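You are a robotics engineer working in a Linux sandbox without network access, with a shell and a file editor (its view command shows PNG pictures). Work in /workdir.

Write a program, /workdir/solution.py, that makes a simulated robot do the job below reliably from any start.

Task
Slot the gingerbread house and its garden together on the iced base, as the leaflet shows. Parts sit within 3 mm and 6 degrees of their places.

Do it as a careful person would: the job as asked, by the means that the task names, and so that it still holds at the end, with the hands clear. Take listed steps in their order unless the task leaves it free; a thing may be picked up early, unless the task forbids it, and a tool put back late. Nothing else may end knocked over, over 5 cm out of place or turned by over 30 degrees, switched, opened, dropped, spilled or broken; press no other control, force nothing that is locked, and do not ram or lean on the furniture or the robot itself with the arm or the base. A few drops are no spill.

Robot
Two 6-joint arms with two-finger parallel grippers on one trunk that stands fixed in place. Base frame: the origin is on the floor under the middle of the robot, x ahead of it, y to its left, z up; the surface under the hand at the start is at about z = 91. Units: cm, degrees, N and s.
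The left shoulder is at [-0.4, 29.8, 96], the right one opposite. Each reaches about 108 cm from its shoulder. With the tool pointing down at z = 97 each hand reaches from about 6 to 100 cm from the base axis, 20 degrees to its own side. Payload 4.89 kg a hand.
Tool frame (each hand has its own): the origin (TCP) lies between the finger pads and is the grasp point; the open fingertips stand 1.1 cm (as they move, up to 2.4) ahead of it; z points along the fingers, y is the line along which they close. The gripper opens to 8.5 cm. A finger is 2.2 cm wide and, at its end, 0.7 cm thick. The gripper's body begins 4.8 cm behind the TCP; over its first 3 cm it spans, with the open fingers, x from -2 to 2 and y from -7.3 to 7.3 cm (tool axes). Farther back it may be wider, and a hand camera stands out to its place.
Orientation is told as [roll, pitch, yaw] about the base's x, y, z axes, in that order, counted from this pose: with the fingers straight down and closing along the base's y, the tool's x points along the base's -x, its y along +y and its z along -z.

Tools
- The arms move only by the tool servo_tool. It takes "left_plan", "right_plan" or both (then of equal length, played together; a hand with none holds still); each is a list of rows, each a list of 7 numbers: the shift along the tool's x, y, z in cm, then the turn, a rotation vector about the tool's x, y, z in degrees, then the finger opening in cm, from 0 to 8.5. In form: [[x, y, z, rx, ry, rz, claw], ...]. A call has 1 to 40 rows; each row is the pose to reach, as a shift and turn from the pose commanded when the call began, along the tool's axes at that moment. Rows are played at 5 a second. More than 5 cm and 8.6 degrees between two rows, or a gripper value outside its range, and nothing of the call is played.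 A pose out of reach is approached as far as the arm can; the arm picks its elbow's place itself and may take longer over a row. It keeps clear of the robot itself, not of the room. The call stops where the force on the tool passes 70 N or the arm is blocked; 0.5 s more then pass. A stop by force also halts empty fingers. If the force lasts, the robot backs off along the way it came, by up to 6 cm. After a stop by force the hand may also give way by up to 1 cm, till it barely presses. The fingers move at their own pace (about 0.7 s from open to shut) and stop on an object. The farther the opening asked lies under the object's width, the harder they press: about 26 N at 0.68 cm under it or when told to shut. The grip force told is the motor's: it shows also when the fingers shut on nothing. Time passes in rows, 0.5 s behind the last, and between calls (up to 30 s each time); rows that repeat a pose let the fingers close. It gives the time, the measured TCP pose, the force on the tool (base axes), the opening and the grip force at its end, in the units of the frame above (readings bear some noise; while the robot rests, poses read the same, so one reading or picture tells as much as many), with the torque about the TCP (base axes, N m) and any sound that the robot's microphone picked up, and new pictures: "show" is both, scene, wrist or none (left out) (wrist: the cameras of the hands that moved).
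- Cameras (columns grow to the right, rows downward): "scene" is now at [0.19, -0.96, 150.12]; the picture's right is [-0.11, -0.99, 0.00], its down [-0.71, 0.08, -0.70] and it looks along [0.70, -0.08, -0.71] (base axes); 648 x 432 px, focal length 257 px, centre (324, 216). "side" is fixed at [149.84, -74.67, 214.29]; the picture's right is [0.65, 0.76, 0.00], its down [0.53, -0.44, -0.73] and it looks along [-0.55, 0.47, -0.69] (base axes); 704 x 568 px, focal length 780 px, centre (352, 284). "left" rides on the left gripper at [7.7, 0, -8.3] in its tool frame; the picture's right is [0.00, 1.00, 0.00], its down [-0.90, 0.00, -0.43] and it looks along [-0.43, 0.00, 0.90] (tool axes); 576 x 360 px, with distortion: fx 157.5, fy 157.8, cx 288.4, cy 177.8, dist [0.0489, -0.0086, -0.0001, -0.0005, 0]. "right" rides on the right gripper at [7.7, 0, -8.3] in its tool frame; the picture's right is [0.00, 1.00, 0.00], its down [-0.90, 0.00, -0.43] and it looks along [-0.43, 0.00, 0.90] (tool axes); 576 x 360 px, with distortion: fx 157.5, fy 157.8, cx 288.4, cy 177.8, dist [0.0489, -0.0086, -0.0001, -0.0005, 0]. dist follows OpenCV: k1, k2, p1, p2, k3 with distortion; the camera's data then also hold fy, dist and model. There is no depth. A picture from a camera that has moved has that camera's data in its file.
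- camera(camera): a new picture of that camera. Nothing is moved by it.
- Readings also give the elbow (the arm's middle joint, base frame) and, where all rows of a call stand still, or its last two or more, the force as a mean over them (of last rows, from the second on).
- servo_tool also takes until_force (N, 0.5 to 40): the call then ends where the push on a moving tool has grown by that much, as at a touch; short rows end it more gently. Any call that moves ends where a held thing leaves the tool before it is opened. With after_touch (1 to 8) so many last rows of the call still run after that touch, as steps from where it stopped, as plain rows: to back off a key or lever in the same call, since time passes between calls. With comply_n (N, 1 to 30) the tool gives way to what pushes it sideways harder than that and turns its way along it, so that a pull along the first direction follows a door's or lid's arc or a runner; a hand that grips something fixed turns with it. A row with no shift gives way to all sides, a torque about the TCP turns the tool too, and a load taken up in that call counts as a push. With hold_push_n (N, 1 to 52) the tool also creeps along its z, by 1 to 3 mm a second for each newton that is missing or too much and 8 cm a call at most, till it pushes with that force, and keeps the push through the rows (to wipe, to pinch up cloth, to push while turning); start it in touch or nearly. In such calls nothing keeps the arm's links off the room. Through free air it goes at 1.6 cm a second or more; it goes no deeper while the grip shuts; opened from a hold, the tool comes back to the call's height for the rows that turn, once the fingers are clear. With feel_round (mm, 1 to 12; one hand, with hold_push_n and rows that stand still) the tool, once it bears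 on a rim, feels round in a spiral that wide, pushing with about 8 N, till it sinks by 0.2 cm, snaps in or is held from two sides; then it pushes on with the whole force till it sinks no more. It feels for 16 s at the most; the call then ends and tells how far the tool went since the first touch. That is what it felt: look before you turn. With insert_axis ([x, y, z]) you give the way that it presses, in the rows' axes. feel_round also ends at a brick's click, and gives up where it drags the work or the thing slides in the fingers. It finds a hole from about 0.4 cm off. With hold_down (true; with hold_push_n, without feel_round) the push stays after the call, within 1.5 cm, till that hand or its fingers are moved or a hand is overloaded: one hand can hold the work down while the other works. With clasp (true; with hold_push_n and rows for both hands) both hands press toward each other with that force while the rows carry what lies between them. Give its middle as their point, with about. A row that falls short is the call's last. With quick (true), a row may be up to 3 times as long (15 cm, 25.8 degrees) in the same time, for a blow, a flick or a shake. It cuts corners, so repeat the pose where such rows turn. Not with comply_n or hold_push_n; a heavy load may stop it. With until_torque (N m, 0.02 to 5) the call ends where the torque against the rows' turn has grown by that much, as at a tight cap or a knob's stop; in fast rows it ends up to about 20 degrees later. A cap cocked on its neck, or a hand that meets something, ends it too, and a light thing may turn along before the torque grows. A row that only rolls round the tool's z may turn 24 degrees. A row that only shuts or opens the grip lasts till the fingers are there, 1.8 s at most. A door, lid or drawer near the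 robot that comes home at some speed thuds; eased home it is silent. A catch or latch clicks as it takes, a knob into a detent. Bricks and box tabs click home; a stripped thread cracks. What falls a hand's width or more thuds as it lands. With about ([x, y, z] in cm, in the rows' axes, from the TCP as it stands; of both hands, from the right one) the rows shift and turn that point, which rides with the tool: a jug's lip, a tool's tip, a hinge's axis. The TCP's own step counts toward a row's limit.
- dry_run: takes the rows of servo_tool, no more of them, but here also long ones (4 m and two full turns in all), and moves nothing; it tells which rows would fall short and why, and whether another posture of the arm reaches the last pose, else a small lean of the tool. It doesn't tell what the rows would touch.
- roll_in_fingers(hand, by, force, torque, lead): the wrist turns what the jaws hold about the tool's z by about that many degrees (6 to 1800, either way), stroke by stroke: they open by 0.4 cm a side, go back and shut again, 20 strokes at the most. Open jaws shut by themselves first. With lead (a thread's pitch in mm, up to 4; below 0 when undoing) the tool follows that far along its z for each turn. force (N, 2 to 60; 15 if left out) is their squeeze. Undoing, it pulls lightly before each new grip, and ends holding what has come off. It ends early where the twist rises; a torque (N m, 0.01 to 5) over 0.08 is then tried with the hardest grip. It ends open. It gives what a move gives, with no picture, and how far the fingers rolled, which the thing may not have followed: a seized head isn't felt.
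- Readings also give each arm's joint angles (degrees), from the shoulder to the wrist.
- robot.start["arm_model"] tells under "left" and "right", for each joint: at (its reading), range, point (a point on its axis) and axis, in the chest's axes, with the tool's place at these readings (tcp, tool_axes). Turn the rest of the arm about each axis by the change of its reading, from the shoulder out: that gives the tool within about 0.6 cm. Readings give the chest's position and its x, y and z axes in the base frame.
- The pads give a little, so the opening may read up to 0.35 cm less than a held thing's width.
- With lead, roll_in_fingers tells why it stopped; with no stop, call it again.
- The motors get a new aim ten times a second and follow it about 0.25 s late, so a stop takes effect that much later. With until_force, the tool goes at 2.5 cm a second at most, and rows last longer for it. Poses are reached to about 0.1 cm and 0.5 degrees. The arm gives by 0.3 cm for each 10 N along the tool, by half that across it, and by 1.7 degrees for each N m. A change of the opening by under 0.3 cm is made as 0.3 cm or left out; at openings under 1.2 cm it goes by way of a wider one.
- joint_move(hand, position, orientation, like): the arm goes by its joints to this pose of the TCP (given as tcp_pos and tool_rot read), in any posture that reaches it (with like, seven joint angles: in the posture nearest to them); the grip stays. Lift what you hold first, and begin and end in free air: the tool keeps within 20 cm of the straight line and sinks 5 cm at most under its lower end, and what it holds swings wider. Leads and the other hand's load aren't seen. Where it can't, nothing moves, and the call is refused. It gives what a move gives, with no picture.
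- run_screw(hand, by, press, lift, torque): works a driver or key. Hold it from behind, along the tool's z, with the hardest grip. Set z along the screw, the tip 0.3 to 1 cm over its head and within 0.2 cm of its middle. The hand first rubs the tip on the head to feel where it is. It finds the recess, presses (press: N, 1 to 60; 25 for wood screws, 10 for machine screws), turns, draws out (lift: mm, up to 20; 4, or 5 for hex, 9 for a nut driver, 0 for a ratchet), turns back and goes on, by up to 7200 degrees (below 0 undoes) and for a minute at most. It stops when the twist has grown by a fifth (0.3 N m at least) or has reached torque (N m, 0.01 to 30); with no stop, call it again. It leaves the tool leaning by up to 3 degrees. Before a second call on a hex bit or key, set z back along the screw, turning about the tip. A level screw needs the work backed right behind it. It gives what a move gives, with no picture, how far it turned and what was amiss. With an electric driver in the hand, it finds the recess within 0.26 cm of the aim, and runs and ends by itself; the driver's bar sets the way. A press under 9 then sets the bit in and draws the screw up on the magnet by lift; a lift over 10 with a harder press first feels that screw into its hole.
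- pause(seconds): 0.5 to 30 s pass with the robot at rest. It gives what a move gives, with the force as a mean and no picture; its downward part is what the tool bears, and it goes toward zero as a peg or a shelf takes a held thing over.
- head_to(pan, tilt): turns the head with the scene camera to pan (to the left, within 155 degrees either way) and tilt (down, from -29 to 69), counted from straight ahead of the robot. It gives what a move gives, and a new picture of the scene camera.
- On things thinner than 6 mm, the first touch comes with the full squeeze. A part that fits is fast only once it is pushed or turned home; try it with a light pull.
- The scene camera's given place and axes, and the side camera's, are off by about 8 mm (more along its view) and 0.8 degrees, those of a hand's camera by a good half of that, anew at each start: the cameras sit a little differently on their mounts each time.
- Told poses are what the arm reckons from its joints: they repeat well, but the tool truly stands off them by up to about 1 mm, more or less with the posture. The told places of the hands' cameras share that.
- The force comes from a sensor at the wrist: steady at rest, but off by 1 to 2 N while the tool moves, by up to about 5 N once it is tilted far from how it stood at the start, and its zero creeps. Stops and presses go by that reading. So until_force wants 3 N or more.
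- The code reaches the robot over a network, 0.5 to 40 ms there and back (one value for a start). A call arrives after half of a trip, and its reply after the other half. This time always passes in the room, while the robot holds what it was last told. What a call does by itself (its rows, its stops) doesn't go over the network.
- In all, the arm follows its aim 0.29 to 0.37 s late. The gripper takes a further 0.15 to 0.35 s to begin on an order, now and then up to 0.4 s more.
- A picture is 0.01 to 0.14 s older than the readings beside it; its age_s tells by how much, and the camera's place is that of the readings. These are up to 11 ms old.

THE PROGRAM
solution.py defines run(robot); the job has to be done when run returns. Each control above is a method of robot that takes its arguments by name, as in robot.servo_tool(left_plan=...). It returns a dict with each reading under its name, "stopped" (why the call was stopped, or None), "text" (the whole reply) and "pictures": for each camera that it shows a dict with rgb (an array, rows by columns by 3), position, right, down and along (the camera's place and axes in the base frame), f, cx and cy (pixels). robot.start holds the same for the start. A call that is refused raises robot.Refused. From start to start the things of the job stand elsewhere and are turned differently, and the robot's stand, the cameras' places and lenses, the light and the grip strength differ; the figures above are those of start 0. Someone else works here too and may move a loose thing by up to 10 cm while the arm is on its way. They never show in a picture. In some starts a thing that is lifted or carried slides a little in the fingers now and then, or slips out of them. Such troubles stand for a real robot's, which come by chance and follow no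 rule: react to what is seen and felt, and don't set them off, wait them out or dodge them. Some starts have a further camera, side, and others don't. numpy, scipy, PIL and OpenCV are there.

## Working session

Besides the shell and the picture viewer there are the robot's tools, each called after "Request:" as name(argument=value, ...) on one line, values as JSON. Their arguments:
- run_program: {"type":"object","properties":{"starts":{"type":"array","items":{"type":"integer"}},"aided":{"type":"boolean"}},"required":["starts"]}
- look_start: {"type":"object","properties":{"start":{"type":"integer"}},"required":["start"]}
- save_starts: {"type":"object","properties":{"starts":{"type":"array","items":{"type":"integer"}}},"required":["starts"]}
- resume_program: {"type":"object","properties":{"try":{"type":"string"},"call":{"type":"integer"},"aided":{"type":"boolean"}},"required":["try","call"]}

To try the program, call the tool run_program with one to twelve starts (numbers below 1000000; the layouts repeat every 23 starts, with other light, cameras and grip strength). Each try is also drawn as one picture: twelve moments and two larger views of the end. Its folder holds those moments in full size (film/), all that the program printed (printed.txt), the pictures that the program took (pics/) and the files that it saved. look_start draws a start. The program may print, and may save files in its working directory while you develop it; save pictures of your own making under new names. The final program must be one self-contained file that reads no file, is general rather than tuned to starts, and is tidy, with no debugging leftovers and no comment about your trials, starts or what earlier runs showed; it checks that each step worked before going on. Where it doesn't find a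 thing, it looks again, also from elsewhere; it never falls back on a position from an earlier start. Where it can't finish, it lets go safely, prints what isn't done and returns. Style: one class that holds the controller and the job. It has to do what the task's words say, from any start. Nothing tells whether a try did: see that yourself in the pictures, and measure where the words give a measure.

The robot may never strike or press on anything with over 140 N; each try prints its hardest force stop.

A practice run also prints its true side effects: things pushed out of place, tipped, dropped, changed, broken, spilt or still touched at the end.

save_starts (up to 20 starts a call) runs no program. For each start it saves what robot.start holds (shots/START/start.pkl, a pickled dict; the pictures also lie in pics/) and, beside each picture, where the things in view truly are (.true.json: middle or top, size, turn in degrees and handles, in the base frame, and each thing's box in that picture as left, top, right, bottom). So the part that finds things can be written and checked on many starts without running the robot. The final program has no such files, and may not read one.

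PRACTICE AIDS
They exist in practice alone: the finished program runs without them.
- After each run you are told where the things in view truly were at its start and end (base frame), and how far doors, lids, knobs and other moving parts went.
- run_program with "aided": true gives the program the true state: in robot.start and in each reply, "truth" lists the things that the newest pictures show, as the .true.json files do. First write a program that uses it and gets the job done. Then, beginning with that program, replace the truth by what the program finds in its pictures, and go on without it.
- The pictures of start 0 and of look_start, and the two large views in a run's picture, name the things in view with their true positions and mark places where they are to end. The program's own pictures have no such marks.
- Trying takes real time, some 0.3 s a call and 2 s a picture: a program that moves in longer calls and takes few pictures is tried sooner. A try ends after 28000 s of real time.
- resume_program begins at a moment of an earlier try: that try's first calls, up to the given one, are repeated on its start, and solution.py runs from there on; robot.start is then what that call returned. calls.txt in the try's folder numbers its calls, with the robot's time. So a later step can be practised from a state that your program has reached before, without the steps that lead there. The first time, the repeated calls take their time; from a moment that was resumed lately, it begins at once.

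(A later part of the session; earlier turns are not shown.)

```bash
cd /workdir && cat src/b_job.py
```

```text
# ---------------------------------------------------------------- the job

# Where each part stands in its rack, in the frame of the board that carries both racks.
RACKED = {
    "wall 1": (0, -9, 0.3), "wall 2": (0, -4.5, 0.3),
    "door gable": (0, 0, 1.5), "window gable": (0, 4.5, 1.5),
    "fence 1": (50, -3.2, 1.5), "fence 2": (60, -3.2, 1.5),
    "lower tree half 1": (50, 1, 1.5), "lower tree half 2": (60, 1, 1.5),
    "pointed tree half 1": (50, 5.2, 0.3), "pointed tree half 2": (60, 5.2, 0.3),
    "candy stick": (55, -12.4, 1.4)}
LOOSE = ("roof 1", "roof 2", "red lollipop", "yellow lollipop")

# The leaflet's steps in their order: where each part ends, in the frame of the base.
CROSSWISE = (0, 0, 90)
HOLE_DEPTH = 1.2
PLACES = {
    "window gable": pose((-4.5, 8.5, 0)), "door gable": pose((-4.5, -0.5, 0)),
    "wall 1": pose((-9.5, 4, 0), CROSSWISE), "wall 2": pose((0.5, 4, 0), CROSSWISE),
    "roof 1": pose((-8.22, 4, 8.75), (0, -45, 0)),
    "roof 2": pose((-0.78, 4, 8.75), (0, 45, 0)) @ HALF_TURN,
    "candy stick": pose((-4.5, 4, 12.75), CROSSWISE),
    "lower tree half 1": pose((9.5, 5.5, 0)), "lower tree half 2": pose((9.5, -4.5, 0)),
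    "pointed tree half 1": pose((9.5, 5.5, 0), CROSSWISE),
    "pointed tree half 2": pose((9.5, -4.5, 0), CROSSWISE),
    "red lollipop": pose((-8.5, -5.5, STICK - HOLE_DEPTH)),
    "yellow lollipop": pose((-0.5, -5.5, STICK - HOLE_DEPTH)),
    "fence 1": pose((-10.1, -9.2, 0)), "fence 2": pose((1.1, -9.2, 0))}

# pinch: the height at which the fingers take the part, foot: that of its lowest end,
# entry: how far over its place it first may touch, width: what lies between the pads,
# opening: that of the fingers as they come and go.
Handling = namedtuple("Handling", "pinch foot entry width opening")
HANDLING = {
    "window gable": Handling(9.3, -1.2, 1.2, 0.8, 2.0),
    "door gable": Handling(9.3, -1.2, 1.2, 0.8, 2.0),
    "wall": Handling(4.7, 0, 7.4, 0.8, 2.0),
    "roof": Handling(1.6, 0, 0.9, 2.05, 3.6),
    "candy stick": Handling(0.68, 0, 0.6, 1.2, 2.4),
    "lower tree half": Handling(6.5, -1.2, 1.2, 0.8, 2.0),
    "pointed tree half": Handling(8.72, 0, 7.5, 0.8, 1.8),
    "red lollipop": Handling(0, -STICK, HOLE_DEPTH, 2.12, 3.6),
    "yellow lollipop": Handling(0, -STICK, HOLE_DEPTH, 2.12, 3.6),
    "fence": Handling(2.0, -1.2, 1.2, 0.8, 1.8)}

TABLE_FRONT, TABLE_MIDDLE, TABLE_REACH = 30, (62, 3), (36, 62)
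SKY = directions_all_round(160)[88:]
WAYS_OUT = [(0, 4), (0, 8), (9, 0), (0, 13), (8, 8), (0, 19), (20, 0), (0, 26), (16, 14)]
DETOURS = np.array([(15, 0, 0, 0, 0, 0), (0, 15, 0, 15, 0, 0), (0, 0, 15, 15, 0, 0)])
JOINT_WEIGHTS = np.array([1, 1, 0.7, 0.4, 0.4, 0.2])
AT_REST = (-23, 0, 62, 62, 90, 0)
FULL_GAP = 8.5
APPROACH, LIFT, HOVER = 4.5, 3.2, 2.2
TOUCH = 3.5
ATTEMPTS = 5
SQUEEZES, LIGHT_GRIP = (0.24, 0.31, 0.38), 3.5  # gingerbread keeps a dent from about 7 N on
TRIES = [(0, 0), (0, 0.05), (0, -0.05), (0.05, 0), (-0.05, 0), (0, 0.1), (0, -0.1)]


def kind_of(name):
    return name.rstrip(" 12")


def spread(shift, turn):
    """How far a pose may be off: along its axes, and about them."""
    return np.r_[np.broadcast_to(shift, 3), np.broadcast_to(turn, 3)].astype(float)


def yaw_of(matrix):
    return np.degrees(np.arctan2(matrix[1, 0], matrix[0, 0]))


def slanted(azimuth, elevation, distance):
    return carry(pose(turn=(0, 0, azimuth)) @ pose(turn=(0, -elevation, 0)), (distance, 0, 0))


def strain(joints):
    """A cost for postures near the arm's limits."""
    if joints is None:
        return np.inf
    return (max(35 - joints[2], 0) / 8 + max(-15 - joints[0], 0) / 10
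            + ((joints[4] - 90) / 50) ** 2 + (joints[5] / 150) ** 6)


class GingerbreadBuilder:
    """Keeps a model of the table, moves the arms through it and builds the house."""

    def __init__(self, robot):
        self.robot = robot
        self.tools, self.gaps, self.grips, self.forces = {}, {}, {}, {}
        self.openings = dict.fromkeys(SIDES, FULL_GAP)
        self.parent, self.local, self.tints = {}, {}, {}
        self.read(robot.start)
        self.put("table", pose((0, 0, TABLE_TOP)))
        for hand in SIDES:
            self.put(hand + " camera", self.told_pose(robot.start["pictures"][hand]), hand)

    # ------------------------------------------------------------ the model of the table

    def put(self, name, world_pose, parent=None):
        """Notes where a thing is; from now on it rides with its parent."""
        self.local[name] = inv(self.pose_of(parent)) @ world_pose
        self.parent[name] = parent

    def forget(self, name):
        self.local.pop(name, None)
        self.parent.pop(name, None)

    def pose_of(self, name, view=None):
        """A thing's pose in the robot's base frame, now or when a view was taken."""
        if name is None:
            return SAME
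        if name in SIDES:
            return (view or self).tools[name]
        return self.pose_of(self.parent[name], view) @ self.local[name]

    def middle_of(self, name):
        return carry(self.pose_of(name), np.mean(bounds_of(self.pieces_of(name)), axis=0))

    def pieces_of(self, name, view=None):
        if name in SIDES:
            return gripper(round((view or self).gaps[name], 1))
        if "roof" in name and self.parent[name] in SIDES:
            return gripped_roof(round(yaw_of(inv(self.local[name])) / 5) * 5,
                                round(self.grips[self.parent[name]]))
        return SHAPES.get(kind_of(name), [])

    def riders(self, name):
        return [n for n, parent in self.parent.items() if parent == name and self.pieces_of(n)]

    def clearance(self, hand, joints, gap, limit, ignore=(), load=(), other_joints=None):
        """How near the arm, and the points of a load (tool frame), come to anything else."""
        tool, arm = arm_at(hand, joints)
        other_tool, other_arm = arm_at(
            other(hand), self.joints[other(hand)] if other_joints is None else other_joints)
        balls = np.vstack([gripper_points(round(gap, 1)), *[np.c_[p, np.zeros(len(p))] for p in load]])
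        points = np.vstack([carry(tool, balls[:, :3]), arm[:, :3]])
        radii = np.r_[balls[:, 3], arm[:, 3]]
        for name in [*self.local, other(hand)]:
            if name not in ignore and self.parent.get(name) != hand and self.pieces_of(name):
                at = other_tool if name in SIDES else self.pose_of(name)
                limit = distance_to(self.pieces_of(name), carry(inv(at), points), radii, limit)
        return min(limit, (cdist(points, other_arm[:, :3]).min(1) - radii).min() - ARM_RADIUS - 2)

    # ------------------------------------------------------------ moving

    def read(self, reply):
        self.joints = {hand: np.delete(reply[hand + "_joint angles"], 2) for hand in SIDES}
        for hand in SIDES:
            turn = Rotation.from_euler("xyz", reply[hand + "_tool_rot"], degrees=True)
            self.tools[hand] = pose(reply[hand + "_tcp_pos"],
                                    turn.as_rotvec(degrees=True)) @ FINGERS_DOWN
            self.gaps[hand], self.grips[hand] = reply[hand + "_finger_gap"], reply[hand + "_grip_force"]
            self.forces[hand] = np.array(reply.get(hand + "_mean force")
                                         or reply[hand + "_contact_force"])

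    def play(self, hand, rows, **options):
        """Plays rows of six numbers with the opening that the hand is to have."""
        plan = [[*map(float, row), float(self.openings[hand])] for row in rows]
        reply = self.robot.servo_tool(**{hand + "_plan": plan}, **options)
        self.read(reply)
        return reply

    def set_fingers(self, hand, opening):
        if opening != self.openings[hand]:
            self.openings[hand] = opening
            self.play(hand, np.zeros((6, 6)))

    def glide(self, hand, goal, pace=0.4, touch=None):
        """Moves the tool straight to the goal, so far a row; tells whether nothing stopped it."""
        for _ in range(6):
            move = numbers_of(inv(self.tools[hand]) @ goal)
            count = int(max(norm(move[:3]) / pace, norm(move[3:]) / 3)) + 1
            rows = [np.round(move * k / count / STEPS) * STEPS for k in range(1, min(count, 38) + 1)]
            if self.play(hand, rows + rows[-1:] * 2, **({"until_force": touch} if touch else {}))["stopped"]:
                return False
            if count <= 38:
                return True
        return False

    def shift(self, hand, by, pace=0.4, touch=None):
        return self.glide(hand, pose(by) @ self.tools[hand], pace, touch)

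    @staticmethod
    def leg(hand, start, end):
        """Joint angles from start to end, one set for each row, setting off and ending gently."""
        tools = [arm_at(hand, joints)[0] for joints in np.linspace(start, end, 9)]
        steps = np.array([numbers_of(inv(a) @ b) for a, b in zip(tools, tools[1:])])
        rows = 8 * max(norm(steps[:, :3], axis=1).max() / 4.2, norm(steps[:, 3:], axis=1).max() / 7.4,
                       np.abs(end - start).max() / 8 / 9)
        count = int(rows * np.pi / 2) + 2
        return [start + (end - start) * (1 - np.cos(np.pi * k / count)) / 2
                for k in range(1, count + 1)]

    @staticmethod
    def withdrawn(hand, tool, back, rise):
        """Joint angles for the tool so far back and higher, drawn in toward the shoulder if need be."""
        inward = unit((shoulder_of(hand) - tool[:3, 3]) * (1, 1, 0))
        for drawn_in in range(0, back + rise + 1, 2):
            joints = joints_for(hand, pose(rise * UP + drawn_in * inward) @ tool @ pose((0, 0, -back)))
            if joints is not None:
                return joints
        return None

    def route(self, hand, goal):
        """Rows of joint angles that lead to the goal clear of everything, or None."""
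        start, first, last = self.tools[hand], self.joints[hand], joints_for(hand, goal)
        if last is None:
            return None
        load = [carry(self.local[name], p.points[::2])
                for name in self.riders(hand) for p in self.pieces_of(name)]
        gap = self.gaps[hand] if load else self.openings[hand]
        ends = [(tool[:3, 3], self.clearance(hand, joints, gap, 1.5, load=load))
                for tool, joints in ((start, first), (goal, last))]
        stops = [self.withdrawn(hand, tool, *way) for tool in (start, goal) for way in WAYS_OUT]
        stops = np.array([first, last, *(joints for joints in stops if joints is not None)])
        chance = np.random.default_rng(0)
        detours = chance.choice(stops, (40, 2)).mean(1) + chance.normal(size=(40, 3)) @ DETOURS
        stops = np.vstack([stops, np.clip(detours, *JOINT_RANGE.T)])
        lengths = cdist(stops * JOINT_WEIGHTS, stops * JOINT_WEIGHTS) + 8

        def is_clear(joints):
            tcp = arm_at(hand, joints)[0][:3, 3]
            needs = [(norm(tcp - at), room - 0.1) for at, room in ends]
            need = min(2.5, *(max(room, min(room, 0) + 0.12 * way) for way, room in needs))
            return self.clearance(hand, joints, gap, need, load=load) >= need

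        @lru_cache(maxsize=None)
        def is_open(a, b):
            way = norm(arm_at(hand, stops[a])[0][:3, 3] - arm_at(hand, stops[b])[0][:3, 3])
            count = int(max(way / 1.5, np.abs(stops[a] - stops[b]).max() / 6)) + 2
            return all(map(is_clear, chance.permutation(np.linspace(stops[a], stops[b], count + 1))))

        for attempt in range(120):
            if attempt == 1:
                lengths[:, [not is_clear(joints) for joints in stops]] = np.inf
            before = dijkstra(lengths, indices=0, return_predecessors=True)[1]
            path = [1]
            while path[0] > 0:
                path.insert(0, before[path[0]])
            if path[0] < 0:
                break
            legs = list(zip(path, path[1:]))
            closed = next((leg for leg in legs if not is_open(*leg)), None)
            if closed is None:
                return [joints for a, b in legs for joints in self.leg(hand, stops[a], stops[b])] + [last]
            lengths[closed] = np.inf
        return None

    def travel(self, hand, goal):
        """Takes the tool to the goal through free air; tells whether it got there."""
        route = self.route(hand, goal)
        if route is None:
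            return False
        tools = [arm_at(hand, joints)[0] for joints in route]
        while tools:
            rows = []
            while tools and len(rows) < 40 and not (rows and norm(rows[-1][3:]) > 140):
                rows.append(numbers_of(inv(self.tools[hand]) @ tools.pop(0)))
            if self.play(hand, rows)["stopped"]:
                return False
        miss = numbers_of(inv(self.tools[hand]) @ goal)
        return norm(miss[:3]) < 0.6 and norm(miss[3:]) < 2

    def park(self, hand):
        rest = arm_at(hand, AT_REST)[0]
        return norm(self.tools[hand][:3, 3] - rest[:3, 3]) < 1 or self.travel(hand, rest)

    # ------------------------------------------------------------ taking pictures

    @staticmethod
    def told_pose(picture):
        return from_axes(picture["position"], picture["along"], picture["down"])

    def view_from(self, camera, picture):
        image = picture["rgb"].astype(np.float32)
        return SimpleNamespace(camera=camera + " camera", lens=picture, image=image,
                               rows=180 if camera in SIDES else len(image),
                               tools=dict(self.tools), gaps=dict(self.gaps))

    def snap(self, hand):
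        reply = self.play(hand, np.zeros((2, 6)), show="wrist")
        return self.view_from(hand, reply["pictures"][hand])

    def overview(self, pan=0, tilt=42):
        for hand in SIDES:
            self.park(hand)
        reply = self.robot.head_to(pan=pan, tilt=tilt)
        self.read(reply)
        self.put("scene camera", self.told_pose(reply["pictures"]["scene"]))
        return self.view_from("scene", reply["pictures"]["scene"])

    def look(self, hand, point, offsets, roll=None, clear_to=4, other_joints=None):
        """A list of one view of the point from about one of the offsets; empty if there is no way.

        The line of sight has to be free up to `clear_to` from the point. The hand also keeps
        clear of the other arm at `other_joints`, where that is going next.
        """
        wish = np.r_[self.joints[hand][:5], self.joints[hand][5] if roll is None else roll]
        mount = pose(-self.local[hand + " camera"][:3, 3])
        choices = []
        for offset in np.array(offsets, float):
            ways = np.array([unit(offset), *[way for way in SKY if angle(way, offset) < 55]])
            free = self.cast(point + norm(offset) * ways, -ways, hand=hand)[0] > norm(offset) - clear_to
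            for way, farther, turn in product(ways[free], (1, 1.3, 1.7), range(0, 360, 45)):
                tool = (from_axes(point + way * norm(offset) * farther, -way, (0.1, 1, 0))
                        @ pose(turn=(0, 0, turn)) @ mount)
                joints = joints_for(hand, tool)
                if joints is not None:
                    choices.append((angle(way, offset) / 14 + 5 * farther + strain(joints) / 2
                                    + norm(joints - wish) / 90, joints, tool))
        tries = 0
        for _, joints, tool in sorted(choices, key=lambda choice: choice[0])[:300]:
            if tries < 8 and all(self.clearance(hand, joints, self.openings[hand], 3, other_joints=at) >= 3
                                 for at in (None, other_joints)):
                if self.travel(hand, tool):
                    return [self.snap(hand)]
                tries += 1
        return []

    def look_round(self, point, azimuths, distance=20, elevation=50):
        """Views of the point from several sides, taken by the nearer hand."""
        hand = "left" if point[1] > 0 else "right"
        self.park(other(hand))
        return [view for azimuth in azimuths for view in
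                self.look(hand, point, [slanted(azimuth, elevation, distance)], clear_to=7)]

    # ------------------------------------------------------------ measuring by edges

    def cast(self, origins, rays, view=None, hand=None):
        """How far rays run in the model without that hand, and the colours that they meet."""
        runs, colours = np.full(len(rays), np.inf), np.zeros(len(rays), int)
        for name in [*self.local, *(side for side in SIDES if side != hand)]:
            into = inv(self.pose_of(name, view))
            starts, turned = np.broadcast_to(carry(into, origins), rays.shape), rays @ into[:3, :3].T
            for p in self.pieces_of(name, view):
                which, run = hits(p, starts, turned)
                nearer = run < runs[which]
                runs[which[nearer]], colours[which[nearer]] = run[nearer], p.colour
        return runs, colours

    def edges(self, name, view, reach):
        """Pairs the thing's edges, where the model says that they show, with the picture's."""
        pieces = [p for p in self.pieces_of(name, view) if p.colour not in UNMEASURED]
        points = np.vstack([p.points for p in pieces])
        camera = self.pose_of(view.camera, view)
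        to_camera = inv(camera) @ self.pose_of(name, view)
        seen = carry(to_camera, points)
        rays = unit(seen)
        across = unit(np.cross(rays, np.vstack([p.directions for p in pieces]) @ to_camera[:3, :3].T))
        pixels = project(view.lens, seen)
        keep = np.flatnonzero((rays[:, 2] > 0.42) & np.all(pixels > reach + 3, axis=1)
                              & np.all(pixels < np.array(view.image.shape[1::-1]) - reach - 4, axis=1))

        def either_side(width):
            turned = np.vstack([unit(rays[keep] + sign * width * across[keep]) for sign in (-1, 1)])
            runs, colours = self.cast(camera[:3, 3], turned @ camera[:3, :3].T, view)
            return runs.reshape(2, -1).min(0), colours.reshape(2, -1).T

        runs, colours = either_side(1e-4)
        shows = ((np.abs(runs - norm(seen[keep], axis=1)) < 0.15) & (colours[:, 0] != colours[:, 1])
                 & np.all(colours != COLOUR_NUMBER["unknown"], axis=1))
        keep, colours = keep[shows], colours[shows]
        single = np.unique((pixels[keep] / 1.5).round(), axis=0, return_index=True)[1]
        keep, colours = keep[single], colours[single]
        lone = np.all(either_side(1.6 / view.lens["f"])[1] == colours, axis=1)
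        keep, colours = keep[lone], colours[lone]
        if not len(keep):
            return None
        along = project(view.lens, seen[keep] + 0.01 * np.cross(across[keep], rays[keep])) - pixels[keep]
        normals = unit(along[:, ::-1] * (1, -1))
        aside = project(view.lens, seen[keep] + 0.01 * across[keep]) - pixels[keep]
        normals *= np.sign((normals * aside).sum(1))[:, None]
        offsets, found = find_edges(view.image, pixels[keep], normals, colours, reach)
        return SimpleNamespace(name=name, view=view, points=points[keep][found], count=len(keep),
                               normals=normals[found],
                               pixels=(pixels[keep] + offsets[:, None] * normals)[found])

    def edge_errors(self, edges):
        view = edges.view
        to_camera = inv(self.pose_of(view.camera, view)) @ self.pose_of(edges.name, view)
        return ((project(view.lens, carry(to_camera, edges.points)) - edges.pixels)
                * edges.normals).sum(1)

    def pair_edges(self, names, views, reach):
        return [edges for name in names for view in views if (edges := self.edges(name, view, reach))]

    def match(self, names, views):
        """The share of the things' edges that show where the model has them."""
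        pairs = self.pair_edges(names, views, 2)
        return (sum((np.abs(self.edge_errors(edges)) < 0.8).sum() for edges in pairs)
                / max(sum(edges.count for edges in pairs), 15))

    def fit(self, spreads, views, reach=4, seen=None):
        """Adjusts the poses of things, each by about its spread, till their edges match the views.

        What rides with a hand is adjusted along the tool's axes, all else along its own.
        """
        before = {name: self.local[name] for name in spreads}
        numbers = np.zeros(6 * len(spreads))

        def errors(trial):
            for name, six in zip(spreads, trial.reshape(-1, 6)):
                in_hand = self.parent[name] in SIDES
                self.local[name] = step(six) @ before[name] if in_hand else before[name] @ step(six)
            return np.concatenate([self.edge_errors(edges) for edges in pairs])

        for width in [r for r in (12, 7, 4) if r <= reach] + [2.5, 2]:
            pairs = self.pair_edges(seen or spreads, views, width)
            if pairs:
                numbers = solve(errors, np.concatenate(list(spreads.values())), numbers)
                errors(numbers)

    # ------------------------------------------------------------ finding by colours

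    def note_tint(self, view):
        """Takes a camera's colour cast from the base, which is white."""
        to_camera = inv(self.pose_of(view.camera, view)) @ self.pose_of("base")
        points = np.array(list(product(range(-12, 13, 2), range(-8, 9, 2), [0])))
        white = np.median(sample(view.image, project(view.lens, carry(to_camera, points))[None])[0], axis=0)
        self.tints[view.camera] = (white + 1) / (white.mean() + 1)

    def probes(self, name, members):
        """Points in and round a thing (its own frame) that should show a colour, or should not."""
        inside, outside = {}, {}
        for member in members:
            at = inv(self.pose_of(name)) @ self.pose_of(member)
            for p in self.pieces_of(member):
                colour, spokes = list(COLOURS)[p.colour], p.points - p.centre
                if colour not in ("wood", "white", "stick") or member in ("base", "leaflet"):
                    inside.setdefault(colour, []).append(carry(at, p.centre + 0.7 * spokes))
                    if member == name and colour != "white" and name != "leaflet":
                        outside.setdefault(colour, []).append(p.points + 0.8 * unit(spokes * (1, 1, 0)))
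        probes = []
        for groups, weight in ((inside, 1), (outside, -0.7)):
            for colour, points in groups.items():
                points = np.vstack(points)
                points = points[np.random.default_rng(0).permutation(len(points))[:60]]
                probes.append((colour, points, weight / len(points) / len(inside)))
        return probes

    def unexplained(self, view, members):
        """A mask of the pixels that show neither the hand nor a part other than these."""
        mask = np.zeros(view.image.shape[:2], np.float32)
        mask[:view.rows] = 1
        for name in set(PLACES).intersection(self.local).difference(members):
            to_camera = inv(self.pose_of(view.camera, view)) @ self.pose_of(name, view)
            for p in self.pieces_of(name):
                seen = carry(to_camera, p.corners)
                if unit(seen)[:, 2].min() > 0.3:
                    outline = cv2.convexHull(project(view.lens, seen).round().astype(np.int32))
                    cv2.fillConvexPoly(mask, outline, 0)
        return cv2.erode(mask, np.ones((3, 3)))

    def scan(self, name, views, around, extent, heights, yaws):
        """Tries a thing all over an area and leaves it where its colours fit best; gives that fit."""
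        cell = 0.4
        self.put(name, SAME)
        members = self.riders(name) + ([] if name == "board" else [name])
        probes = self.probes(name, members)
        border = int(max(norm(points[:, :2], axis=1).max() for _, points, _ in probes) / cell) + 2
        counts = (np.broadcast_to(extent, 2) / cell).astype(int)
        grid = np.stack(np.meshgrid(*[centre + cell * np.arange(-n - border, n + border + 1)
                                      for centre, n in zip(around[:2], counts)], indexing="ij"), -1)
        rows, columns = 2 * counts + 1
        places = grid[border:-border, border:-border].reshape(-1, 2)
        sights = [(view, colour_maps(view.image / self.tints.get(view.camera, 1)),
                   self.unexplained(view, members)) for view in views]

        @lru_cache(maxsize=None)
        def layer(colour, z):
            total, weight = np.zeros(grid.shape[:2], np.float32), 0.15 * np.sqrt(len(views))
            for view, maps, mask in sights:
                seen = carry(inv(self.pose_of(view.camera, view)),
                             np.dstack([grid, np.full(grid.shape[:2], z)]))
                pixels = project(view.lens, seen)
                shows = (unit(seen)[..., 2] > 0.42) * sample(mask, pixels)
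                total, weight = total + shows * sample(maps[colour], pixels), weight + shows
            return total / (weight + 1e-6)

        best = (-np.inf,)
        for height, yaw in product(heights, yaws):
            score = np.zeros((rows, columns), np.float32)
            for colour, points, weight in probes:
                for x, y, z in carry(pose((0, 0, height), (0, 0, yaw)), points):
                    i, j = border + round(x / cell), border + round(y / cell)
                    score += weight * layer(colour, round(z * 2) / 2)[i:i + rows, j:j + columns]
            if score.max() > best[0]:
                best = score.max(), pose((*places[score.argmax()], height), (0, 0, yaw))
        self.put(name, best[1])
        return best[0]

    def find_stick(self, name, views, within=180):
        """Turns a lollipop about its ball till its stick lies on a pale line in all views."""
        ways = directions_all_round(4000)
        tips = carry(self.pose_of(name), -STICK * ways)
        ways = ways[(ways[:, 2] >= np.cos(np.radians(within))) & (tips[:, 2] > TABLE_TOP - 0.4)]
        score = np.zeros(len(ways))
        for view in views:
            to_camera = inv(self.pose_of(view.camera, view)) @ self.pose_of(name, view)
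            seen = carry(to_camera, -ways[:, None] * np.linspace(1.6, STICK - 0.2, 9)[:, None])
            aside = 0.5 * unit(np.cross(seen, ways[:, None] @ to_camera[:3, :3].T))
            blue = np.log(cv2.GaussianBlur(view.image[..., 2], (0, 0), 0.7) + 6)
            left, middle, right = (sample(blue, project(view.lens, seen + k * aside)) for k in (-1, 0, 1))
            score += np.clip(middle - np.maximum(left, right), -0.1, 0.25).mean(1)
        self.local[name] = self.local[name] @ turn_onto(UP, ways[score.argmax()])
        return score.max() / max(len(views), 1)
```

```bash
cd /workdir && cat src/b2_job.py src/c_run.py
```

```text
    # ------------------------------------------------------------ finding the things

    def survey(self):
        """Finds everything on the table and measures how the hands' cameras are mounted."""
        view = self.overview()
        self.put("board", SAME)
        for name, place in RACKED.items():
            self.put(name, pose(place), "board")
        self.scan("board", [view], (72, 34), (22, 28), [BOARD_TOP], np.arange(-115, -64, 1.5))
        self.scan("base", [view], (56, 5), (24, 32), [BASE_TOP], np.arange(0, 360, 3))
        self.scan("leaflet", [self.overview(tilt=30)], (90, 34), (16, 30), [TABLE_TOP], [-90])
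        if not (self.calibrate("left") and self.calibrate("right") and self.locate_board()):
            return False
        self.note_tint(self.overview())
        for name in LOOSE:
            self.locate(name)
        return True

    def calibrate(self, hand):
        """Measures the camera's place on the hand from views of the base all round."""
        camera = hand + " camera"
        spreads = {"base": spread(1, 3), camera: spread(0.5, 0.5)}
        told = self.local[camera]
        self.park(other(hand))
        for _ in range(3):
            self.local[camera] = told
            views = self.look(hand, self.middle_of("base"), [(0, 0, 27)], 0)
            if not self.recognise_base(views):
                self.scan("base", [self.overview()], TABLE_MIDDLE, TABLE_REACH, [BASE_TOP],
                          np.arange(0, 360, 3))
                continue
            for azimuth, roll in ((180, 90), (90, 140), (0, 20), (-90, -70), (0, -140)):
                elevation = 90 if roll == -140 else 63
                views += self.look(hand, self.middle_of("base"), [slanted(azimuth, elevation, 24)], roll)
            self.fit(spreads, views, 12, ["base"])
            self.fit(spreads, views, 2, ["base", hand])
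            if len(views) > 3 and min(self.match(["base"], [view]) for view in views) > 0.5:
                self.note_tint(views[0])
                return True
        return False

    def recognise_base(self, views):
        """Measures the base in views of the spot where it was; tells whether they show it."""
        seen = ["base", *self.riders("base")]
        before = self.local["base"]
        for reach, loose in ((4, spread(0.2, 0.4)), (12, spread(1, 3)), (7, spread(2, 4))):
            self.local["base"] = before
            if reach == 7:
                self.scan("base", views, before[:2, 3], 13, [BASE_TOP], yaw_of(before) + np.arange(-44, 45, 2))
            self.fit({"base": loose}, views, reach, seen)
            if self.match(["base"], views) > 0.55:
                return True
        self.local["base"] = before
        return False

    def locate_board(self):
        """Measures where the board stands by the parts in its racks."""
        for turn in (0, 40, -40):
            before = self.pose_of("board")
            views = [view for rack in ((0, -2, 5), (55, -2, 4))
                     for view in self.look_round(carry(before, rack), (turn + 150, turn + 260), 27, 60)]
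            self.scan("board", views, before[:2, 3], 12, [BOARD_TOP], yaw_of(before) + np.arange(-9, 9, 0.7))
            self.fit({"board": spread((1, 1, 0.02), (0.05, 0.05, 1))}, views, 7, self.riders("board"))
            if self.match(self.riders("board"), views) > 0.35:
                return True
        return False

    def search(self, name, thorough):
        """Looks for a part all over the table and notes the likeliest place."""
        views = [self.overview()]
        for y, x in product((38, 8, -10, -38), (45, 78)) if thorough else ():
            views += self.look_round((x, y, BOARD_TOP), [180], 32, 80)
        self.scan_for(name, views, TABLE_MIDDLE, TABLE_REACH, 10)

    def scan_for(self, name, views, around, extent, yaw_step):
        if "lollipop" in name:
            return self.scan(name, views, around, extent, np.arange(92, 98, 0.5), [0])
        return self.scan(name, views, around, extent, (91.5, 92, 92.5), np.arange(0, 180, yaw_step))

    def recognise(self, name, views):
        """Measures a part in views of the spot where it was; tells whether they show it."""
        if self.parent[name] == "base":
            if not self.recognise_base(views):
                return False
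            left_at = self.local[name]
            self.local[name] = min((PLACES[name] @ seat for _, seat in self.seats(name)),
                                   key=lambda seat: norm(seat - left_at))
            if self.match([name], views) < 0.6:
                self.local[name] = left_at
                self.fit({name: spread(0.3, 3)}, views, 4)
        elif self.parent[name] == "board":
            self.fit({name: spread((0.1, 0.05, 0.05), 0.3)}, views, 2)
        else:
            if self.scan_for(name, views, self.middle_of(name), 13, 3) < 0.25:
                return False
            if "lollipop" in name:
                self.fit({name: spread(0.5, 0.01)}, views, 4)
                self.find_stick(name, views)
            self.fit({name: spread(0.7, 6)}, views, 7)
        return self.match([name], views) > 0.35

    def locate(self, name):
        """Measures a part from close by, and searches the table if it isn't where it was."""
        for attempt in range(5):
            if name not in self.local:
                self.search(name, thorough=attempt > 0)
            middle, first = self.middle_of(name), yaw_of(self.pose_of(name)) - 90 + 50 * attempt
            if self.recognise(name, self.look_round(middle, first + np.array([0, 120, 240]))):
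                if norm(self.middle_of(name) - middle) < 4:
                    return True
            elif self.parent[name] is None or attempt > 1:
                self.forget(name)
            elif self.parent[name] == "board":
                self.locate_board()
        return False

    def is_placed(self, name):
        middle = carry(inv(self.pose_of(name)), self.middle_of(name))
        now, place = inv(self.pose_of("base")) @ self.pose_of(name), PLACES[name]
        if "lollipop" in name or "candy" in name:
            axis = 2 if "lollipop" in name else 0
            turn = min(angle(now[:3, axis], sign * place[:3, axis]) for sign in (1, -1))
        else:
            turn = min(norm(numbers_of(inv(now) @ place @ twin)[3:]) for twin in (SAME, HALF_TURN))
        return norm(carry(now, middle) - carry(place, middle)) < 0.28 and turn < 5.5

    # ------------------------------------------------------------ choosing a hold

    def holds(self, name):
        """Ways to hold a part: a cost, and the tool's pose in the part's frame."""
        how = HANDLING[kind_of(name)]
        if "lollipop" in name or "roof" in name:
            frame = SAME if "roof" in name else inv(self.pose_of(name)) @ pose(self.pose_of(name)[:3, 3])
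            spots = [(0, frame @ pose((0, 0, how.pinch), (0, 0, turn))) for turn in range(0, 360, 15)]
            leans = range(-45, 61, 15)
        else:
            rolls = (0, 20, -20) if "candy" in name else (0,)
            asides = (0, 0.6, -0.6, 1.2, -1.2) if "fence" in name or "wall" in name else (0,)
            spots = [(abs(aside) + abs(roll) / 10 + 4 * rise,
                      pose(turn=(roll, 0, 0)) @ pose((aside, 0, how.pinch + rise), (0, 0, turn)))
                     for roll, aside, rise, turn in product(rolls, asides, (0, 0.15), (0, 180))]
            leans = range(-40, 41, 10)
        for (cost, spot), lean in product(spots, leans):
            sine = np.sin(np.radians(lean))
            hold = (spot @ pose(turn=(0, lean, 0)) @ FINGERS_DOWN
                    @ pose((0.6 * sine, 0, 0.95 - 0.35 * abs(sine) - finger_tip(how.width))))
            if "lollipop" not in name or (abs(hold[2, 1]) < 0.45 and hold[2, 2] < 0.3):
                yield cost + abs(lean) / 15, hold

    def seats(self, name):
        """The poses that a part may take in its place, which all look alike, each with a cost."""
        if "lollipop" in name:
            return [(0, pose(turn=(0, 0, turn))) for turn in range(0, 360, 15)]
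        rolls = (0, 20, -20) if "candy" in name else (0,)
        return [(turn / 400, pose(turn=(0, 0, turn)) @ pose(turn=(roll, 0, 0)))
                for turn, roll in product((0, 180), rolls)]

    def over_place(self, name, seat, height, aside=(0, 0)):
        """The pose of a part that is so high over its place."""
        return self.pose_of("base") @ PLACES[name] @ pose((*aside, height)) @ seat

    @staticmethod
    def pick_poses(place, hold):
        """The tool's poses for a part at this place: on it, drawn back from it, and lifting it."""
        grasp = place @ hold
        return [grasp, grasp @ pose((0, 0, -APPROACH)), pose(LIFT * UP) @ grasp]

    def place_poses(self, name, hold, seat):
        tool = self.over_place(name, seat, 0) @ hold
        return [tool, tool @ pose((0, 0, -APPROACH)),
                self.over_place(name, seat, HANDLING[kind_of(name)].entry + HOVER) @ hold]

    @staticmethod
    def effort(hand, tools):
        """A cost for working at these tool poses; endless where one is out of reach."""
        cost = angle(tools[0][:3, 2], -UP) ** 2 / 1500 + norm(tools[0][:3, 3] - shoulder_of(hand)) / 30
        worst = 0
        for tool in tools:
            if np.isfinite(worst):
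                worst = max(worst, strain(joints_for(hand, tool)))
        return cost + worst

    def has_room(self, hand, name, tools):
        """Whether the open hand is clear of everything but the part at these poses and between."""
        between = [tools[0] @ step(share * numbers_of(inv(tools[0]) @ tool))
                   for tool in tools[1:] for share in (0.3, 0.6, 1)]
        for tool in [tools[0], *between]:
            joints = joints_for(hand, tool)
            if joints is None or self.clearance(hand, joints, HANDLING[kind_of(name)].opening,
                                                0.1, ignore=[name]) < 0.1:
                return False
        return True

    def seats_for(self, hand, name, hold):
        """The seats that the hand reaches with this hold, each with its cost, the best first."""
        choices = [(cost + self.effort(hand, self.place_poses(name, hold, seat)), seat)
                   for cost, seat in self.seats(name)]
        return sorted((choice for choice in choices if np.isfinite(choice[0])), key=lambda choice: choice[0])

    def grasps(self, name, tried):
        """Hands and holds with which the part can be taken, each with its cost, the best first."""
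        choices = []
        for hand, (cost, hold) in product(SIDES, self.holds(name)):
            tools = self.pick_poses(self.pose_of(name), hold)
            cost += self.effort(hand, tools) + 1.5 * tried.count(hand)
            if np.isfinite(cost) and self.has_room(hand, name, tools[:1]):
                choices.append((cost, hand, hold))
        return sorted(choices, key=lambda choice: choice[0])

    def choose(self, name, tried):
        """Hands and holds to take the part with: first those that also bring it to its place."""
        grasps = self.grasps(name, tried)
        direct = [(cost + more, hand, hold, seat) for cost, hand, hold in grasps
                  for more, seat in self.seats_for(hand, name, hold)]
        direct = ((hand, hold) for _, hand, hold, seat in sorted(direct, key=lambda choice: choice[0])
                  if self.has_room(hand, name, self.place_poses(name, hold, seat)))
        others = [grasp[1:] for grasp in grasps if name not in RACKED]
        for hand, hold in chain(islice(direct, 40), others):
            if self.has_room(hand, name, self.pick_poses(self.pose_of(name), hold)):
                yield hand, hold

    def handy_places(self, hand, name):
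        """Poses on bare, level spots where the hand can lay a loose part, the handiest first."""
        rise, tilt, radius = (1.2, 79.7, 8) if "lollipop" in name else (0.4, 0, 10)
        attitude = pose(-self.pose_of(name)[:3, 3]) @ self.pose_of(name)
        heading = np.degrees(np.arctan2(attitude[1, 2], attitude[0, 2]))
        attitude = turn_onto(attitude[:3, 2], slanted(heading, 90 - tilt, 1)) @ attitude
        disc = np.array([slanted(turn, 0, r) for turn in range(0, 360, 20) for r in (radius / 2, radius)])
        choices = []
        for x, y in product(range(TABLE_FRONT + radius, 70, 3), range(-45, 60, 3)):
            floor = 112 - self.cast(disc + (x, y, 112), np.tile(-UP, (len(disc), 1)), hand=hand)[0]
            if np.ptp(floor) < 0.1 and floor[0] < BOARD_TOP + 0.3:
                for yaw in range(0, 360, 30):
                    place = pose((x, y, floor[0] + rise), (0, 0, yaw)) @ attitude
                    cost = (self.effort(hand, [place @ inv(self.local[name])])
                            + angle(place[:3, 2], shoulder_of(hand) - place[:3, 3]) / 60
                            + norm(place[:3, 3] - self.middle_of("base")) / 15)
                    if np.isfinite(cost):
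                        choices.append((cost, place))
        return [place for _, place in sorted(choices, key=lambda choice: choice[0])]

    # ------------------------------------------------------------ picking and placing

    def grip(self, hand, name):
        """Closes the fingers on a part, no harder than it takes; tells whether they hold it."""
        how = HANDLING[kind_of(name)]
        for squeeze in SQUEEZES:
            self.set_fingers(hand, how.opening)
            self.set_fingers(hand, how.width - squeeze)
            if self.grips[hand] > LIGHT_GRIP:
                break
        return self.holds_part(hand, name)

    def holds_part(self, hand, name):
        return self.grips[hand] > 1 and abs(self.gaps[hand] - HANDLING[kind_of(name)].width) < 0.3

    def let_go(self, hand, name, parent=None):
        """Opens the fingers and draws them back from the part."""
        self.put(name, self.pose_of(name), parent)
        self.set_fingers(hand, HANDLING[kind_of(name)].opening)
        self.shift(hand, -APPROACH * self.tools[hand][:3, 2])

    def pick(self, hand, name, hold):
        """Takes the part with the hand that stands ready over it; tells whether it holds it."""
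        view, before = self.snap(hand), self.local[name]
        self.fit({name: spread(0.05, 0.2)}, [view], 2)
        if self.match([name], [view]) < 0.25:
            self.local[name] = before
            return False
        ready = self.tools[hand]
        if not self.glide(hand, self.pose_of(name) @ hold, 0.15, TOUCH):
            self.glide(hand, ready)
            return False
        if not self.grip(hand, name):
            self.let_go(hand, name, self.parent[name])
            return False
        self.put(name, self.tools[hand] @ inv(hold), hand)
        self.shift(hand, LIFT * UP, 0.15)
        return self.holds_part(hand, name)

    def measure_held(self, hand, name, hold, views, reach):
        """Measures the held part and the base in the same views; tells whether they show both.

        A plate's own camera sees it edge on. So that view tells how it lies across its slot, and
        the other hand's views tell how it has slid between the pads.
        """
        if not self.recognise_base(views):
            return False
        watcher, seen = other(hand) + " camera", [name, "base", *self.riders("base")]
        mount, is_plate = self.local[watcher], HANDLING[kind_of(name)].width < 1
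        if is_plate:
            self.local[name] = step(numbers_of(self.local[name] @ hold) * (1, 0, 1, 0, 1, 0)) @ inv(hold)
        loose = spread((0.3, 0.001, 0.3), (0.01, 3, 0.01)) if is_plate else spread((0.3, 0.05, 0.3), 4)
        if len(views) > 1 or not is_plate:
            self.fit({name: loose, "base": spread(0.1, 0.2), watcher: spread(0.08, 0.15)}, views, reach, seen)
        found = self.match([name], views) > 0.35
        self.local[watcher] = mount
        if is_plate:
            self.fit({name: spread((0.001, 0.02, 0.001), (0.2, 0.01, 0.2)), "base": spread(0.04, 0.1)},
                     views[-1:], 2, seen)
        return found

    def align(self, hand, name, wanted):
        """Brings the held part's lowest end to where it is wanted, as near as whole steps allow."""
        foot = (0, 0, HANDLING[kind_of(name)].foot)
        weights = np.array([1 if "lollipop" in name else 0.4, 1, 0.08])
        nudges = np.array(list(product(range(-2, 3), repeat=3))) * STEPS[:3]
        for _ in range(6):
            aim = inv(self.tools[hand]) @ wanted
            turn = numbers_of(aim @ inv(self.local[name]))[3:]
            options = []
            for extra in product((0, 1, -1), (0, 1, -1), (0,)):
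                whole = (np.round(turn / STEPS[3:]) + extra) * STEPS[3:]
                need = carry(aim, foot) - carry(pose(turn=whole) @ self.local[name], foot)
                shifts = np.round(need / STEPS[:3]) * STEPS[:3] + nudges
                misses = norm((need - shifts) @ aim[:3, :3] * weights, axis=1) + 0.01 * norm(shifts, axis=1)
                options.append((np.hypot(misses.min(), 0.025 * norm(whole - turn)) + 0.006 * whole.any(),
                                np.r_[shifts[misses.argmin()], whole]))
            move = min(options, key=lambda option: option[0])[1]
            if norm(move) < 0.01:
                return
            self.glide(hand, self.tools[hand] @ step(move))

    def lower(self, hand, name, place, way):
        """Lowers the held part till it bears on something; gives how high it is over the place.

        It ends without a push, which would flick the part over as the fingers open.
        """
        hanging = self.forces[hand]
        heights = [np.inf, (self.pose_of(name)[:3, 3] - place[:3, 3]) @ way]
        while heights[-1] > 0.1 and heights[-2] - heights[-1] > 0.1 and self.holds_part(hand, name):
            self.shift(hand, -(heights[-1] + 0.25) * way, 0.07, TOUCH)
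            heights.append((self.pose_of(name)[:3, 3] - place[:3, 3]) @ way)
        for _ in range(2):
            if (self.forces[hand] - hanging) @ way > 1.5:
                self.shift(hand, 0.1 * way)
        return heights[-1]

    def place(self, hand, name):
        """Brings the held part into its place; tells whether it went in."""
        how, watcher = HANDLING[kind_of(name)], other(hand)
        hold = inv(self.local[name])
        for _, seat in self.seats_for(hand, name, hold):
            tools = self.place_poses(name, hold, seat)
            if self.has_room(hand, name, tools) and self.travel(hand, tools[2]):
                break
        else:
            return False
        foot, facing = carry(self.pose_of(name), (0, 0, how.foot)), yaw_of(self.over_place(name, SAME, 0))
        self.set_fingers(watcher, 2)
        views = [view for azimuth in (facing + 55, facing + 125) for view in self.look(
            watcher, foot, [slanted(azimuth + turn, 30, 21) for turn in (0, 180)],
            other_joints=joints_for(hand, tools[0]))]
        cameras = [watcher, hand] if views else [hand]
        if not self.measure_held(hand, name, hold, views + [self.snap(hand)], 12):
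            return False
        for aside in TRIES:
            aside = np.array(aside) + ((0.12, 0) if "roof" in name else 0)
            self.glide(hand, self.over_place(name, seat, how.entry + 0.5, aside) @ inv(self.local[name]))
            if not self.measure_held(hand, name, hold, [self.snap(camera) for camera in cameras], 4):
                return False
            self.align(hand, name, self.over_place(name, seat, how.entry + 0.5, aside))
            place = self.over_place(name, SAME, 0)
            height = self.lower(hand, name, place, place[:3, 2])
            views = [self.snap(camera) for camera in cameras]
            if height < 0.35 and self.match([name], views) < 0.35:
                self.measure_held(hand, name, hold, views, 12)
                height = (inv(place) @ self.pose_of(name))[2, 3]
            if not self.holds_part(hand, name):
                return False
            if height < 0.35:
                self.let_go(hand, name, "base")
                return True
            self.shift(hand, (how.entry + 0.5 - height) * place[:3, 2], 0.15)
        return False

    def set_down(self, hand, name, origin):
        """Puts the held part aside: a loose one on a handy spot, any other where it came from."""
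        self.park(other(hand))
        for place in ([] if name in RACKED else self.handy_places(hand, name)[:60]) + [origin]:
            tools = self.pick_poses(place, inv(self.local[name]))
            if not self.holds_part(hand, name) or (
                    self.has_room(hand, name, tools) and self.travel(hand, tools[2])):
                break
        for aside in TRIES:
            if not self.holds_part(hand, name):
                break
            self.align(hand, name, pose(LIFT * UP) @ place @ pose((*aside, 0)))
            height = self.lower(hand, name, place, UP)
            if height < 0.5 or aside == TRIES[-1]:
                break
            self.shift(hand, (LIFT - height) * UP, 0.15)
        self.let_go(hand, name, "board" if name in RACKED else None)

    def assemble(self, name):
        """Brings one part to its place; tells whether it was then seen there."""
        tried = []
        for attempt in range(ATTEMPTS + 1):
            if not self.locate(name):
                return False
            if self.is_placed(name):
                return True
            for hand in SIDES:
                self.park(hand)
            origin = self.pose_of(name)
            for hand, hold in islice(self.choose(name, tried), 20 if attempt < ATTEMPTS else 0):
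                self.set_fingers(hand, HANDLING[kind_of(name)].opening)
                if self.travel(hand, self.pick_poses(origin, hold)[1]):
                    if self.pick(hand, name, hold):
                        self.place(hand, name)
                    if self.parent[name] == hand:
                        self.set_down(hand, name, origin)
                        tried.append(hand)
                    break
        return False

    def build(self):
        left = list(PLACES)
        if self.survey():
            while left and self.assemble(left[0]):
                left.pop(0)
        for hand in SIDES:
            self.park(hand)
        print("Not done: " + ", ".join(left) if left else "The house and its garden are complete.")


def run(robot):
    GingerbreadBuilder(robot).build()
```

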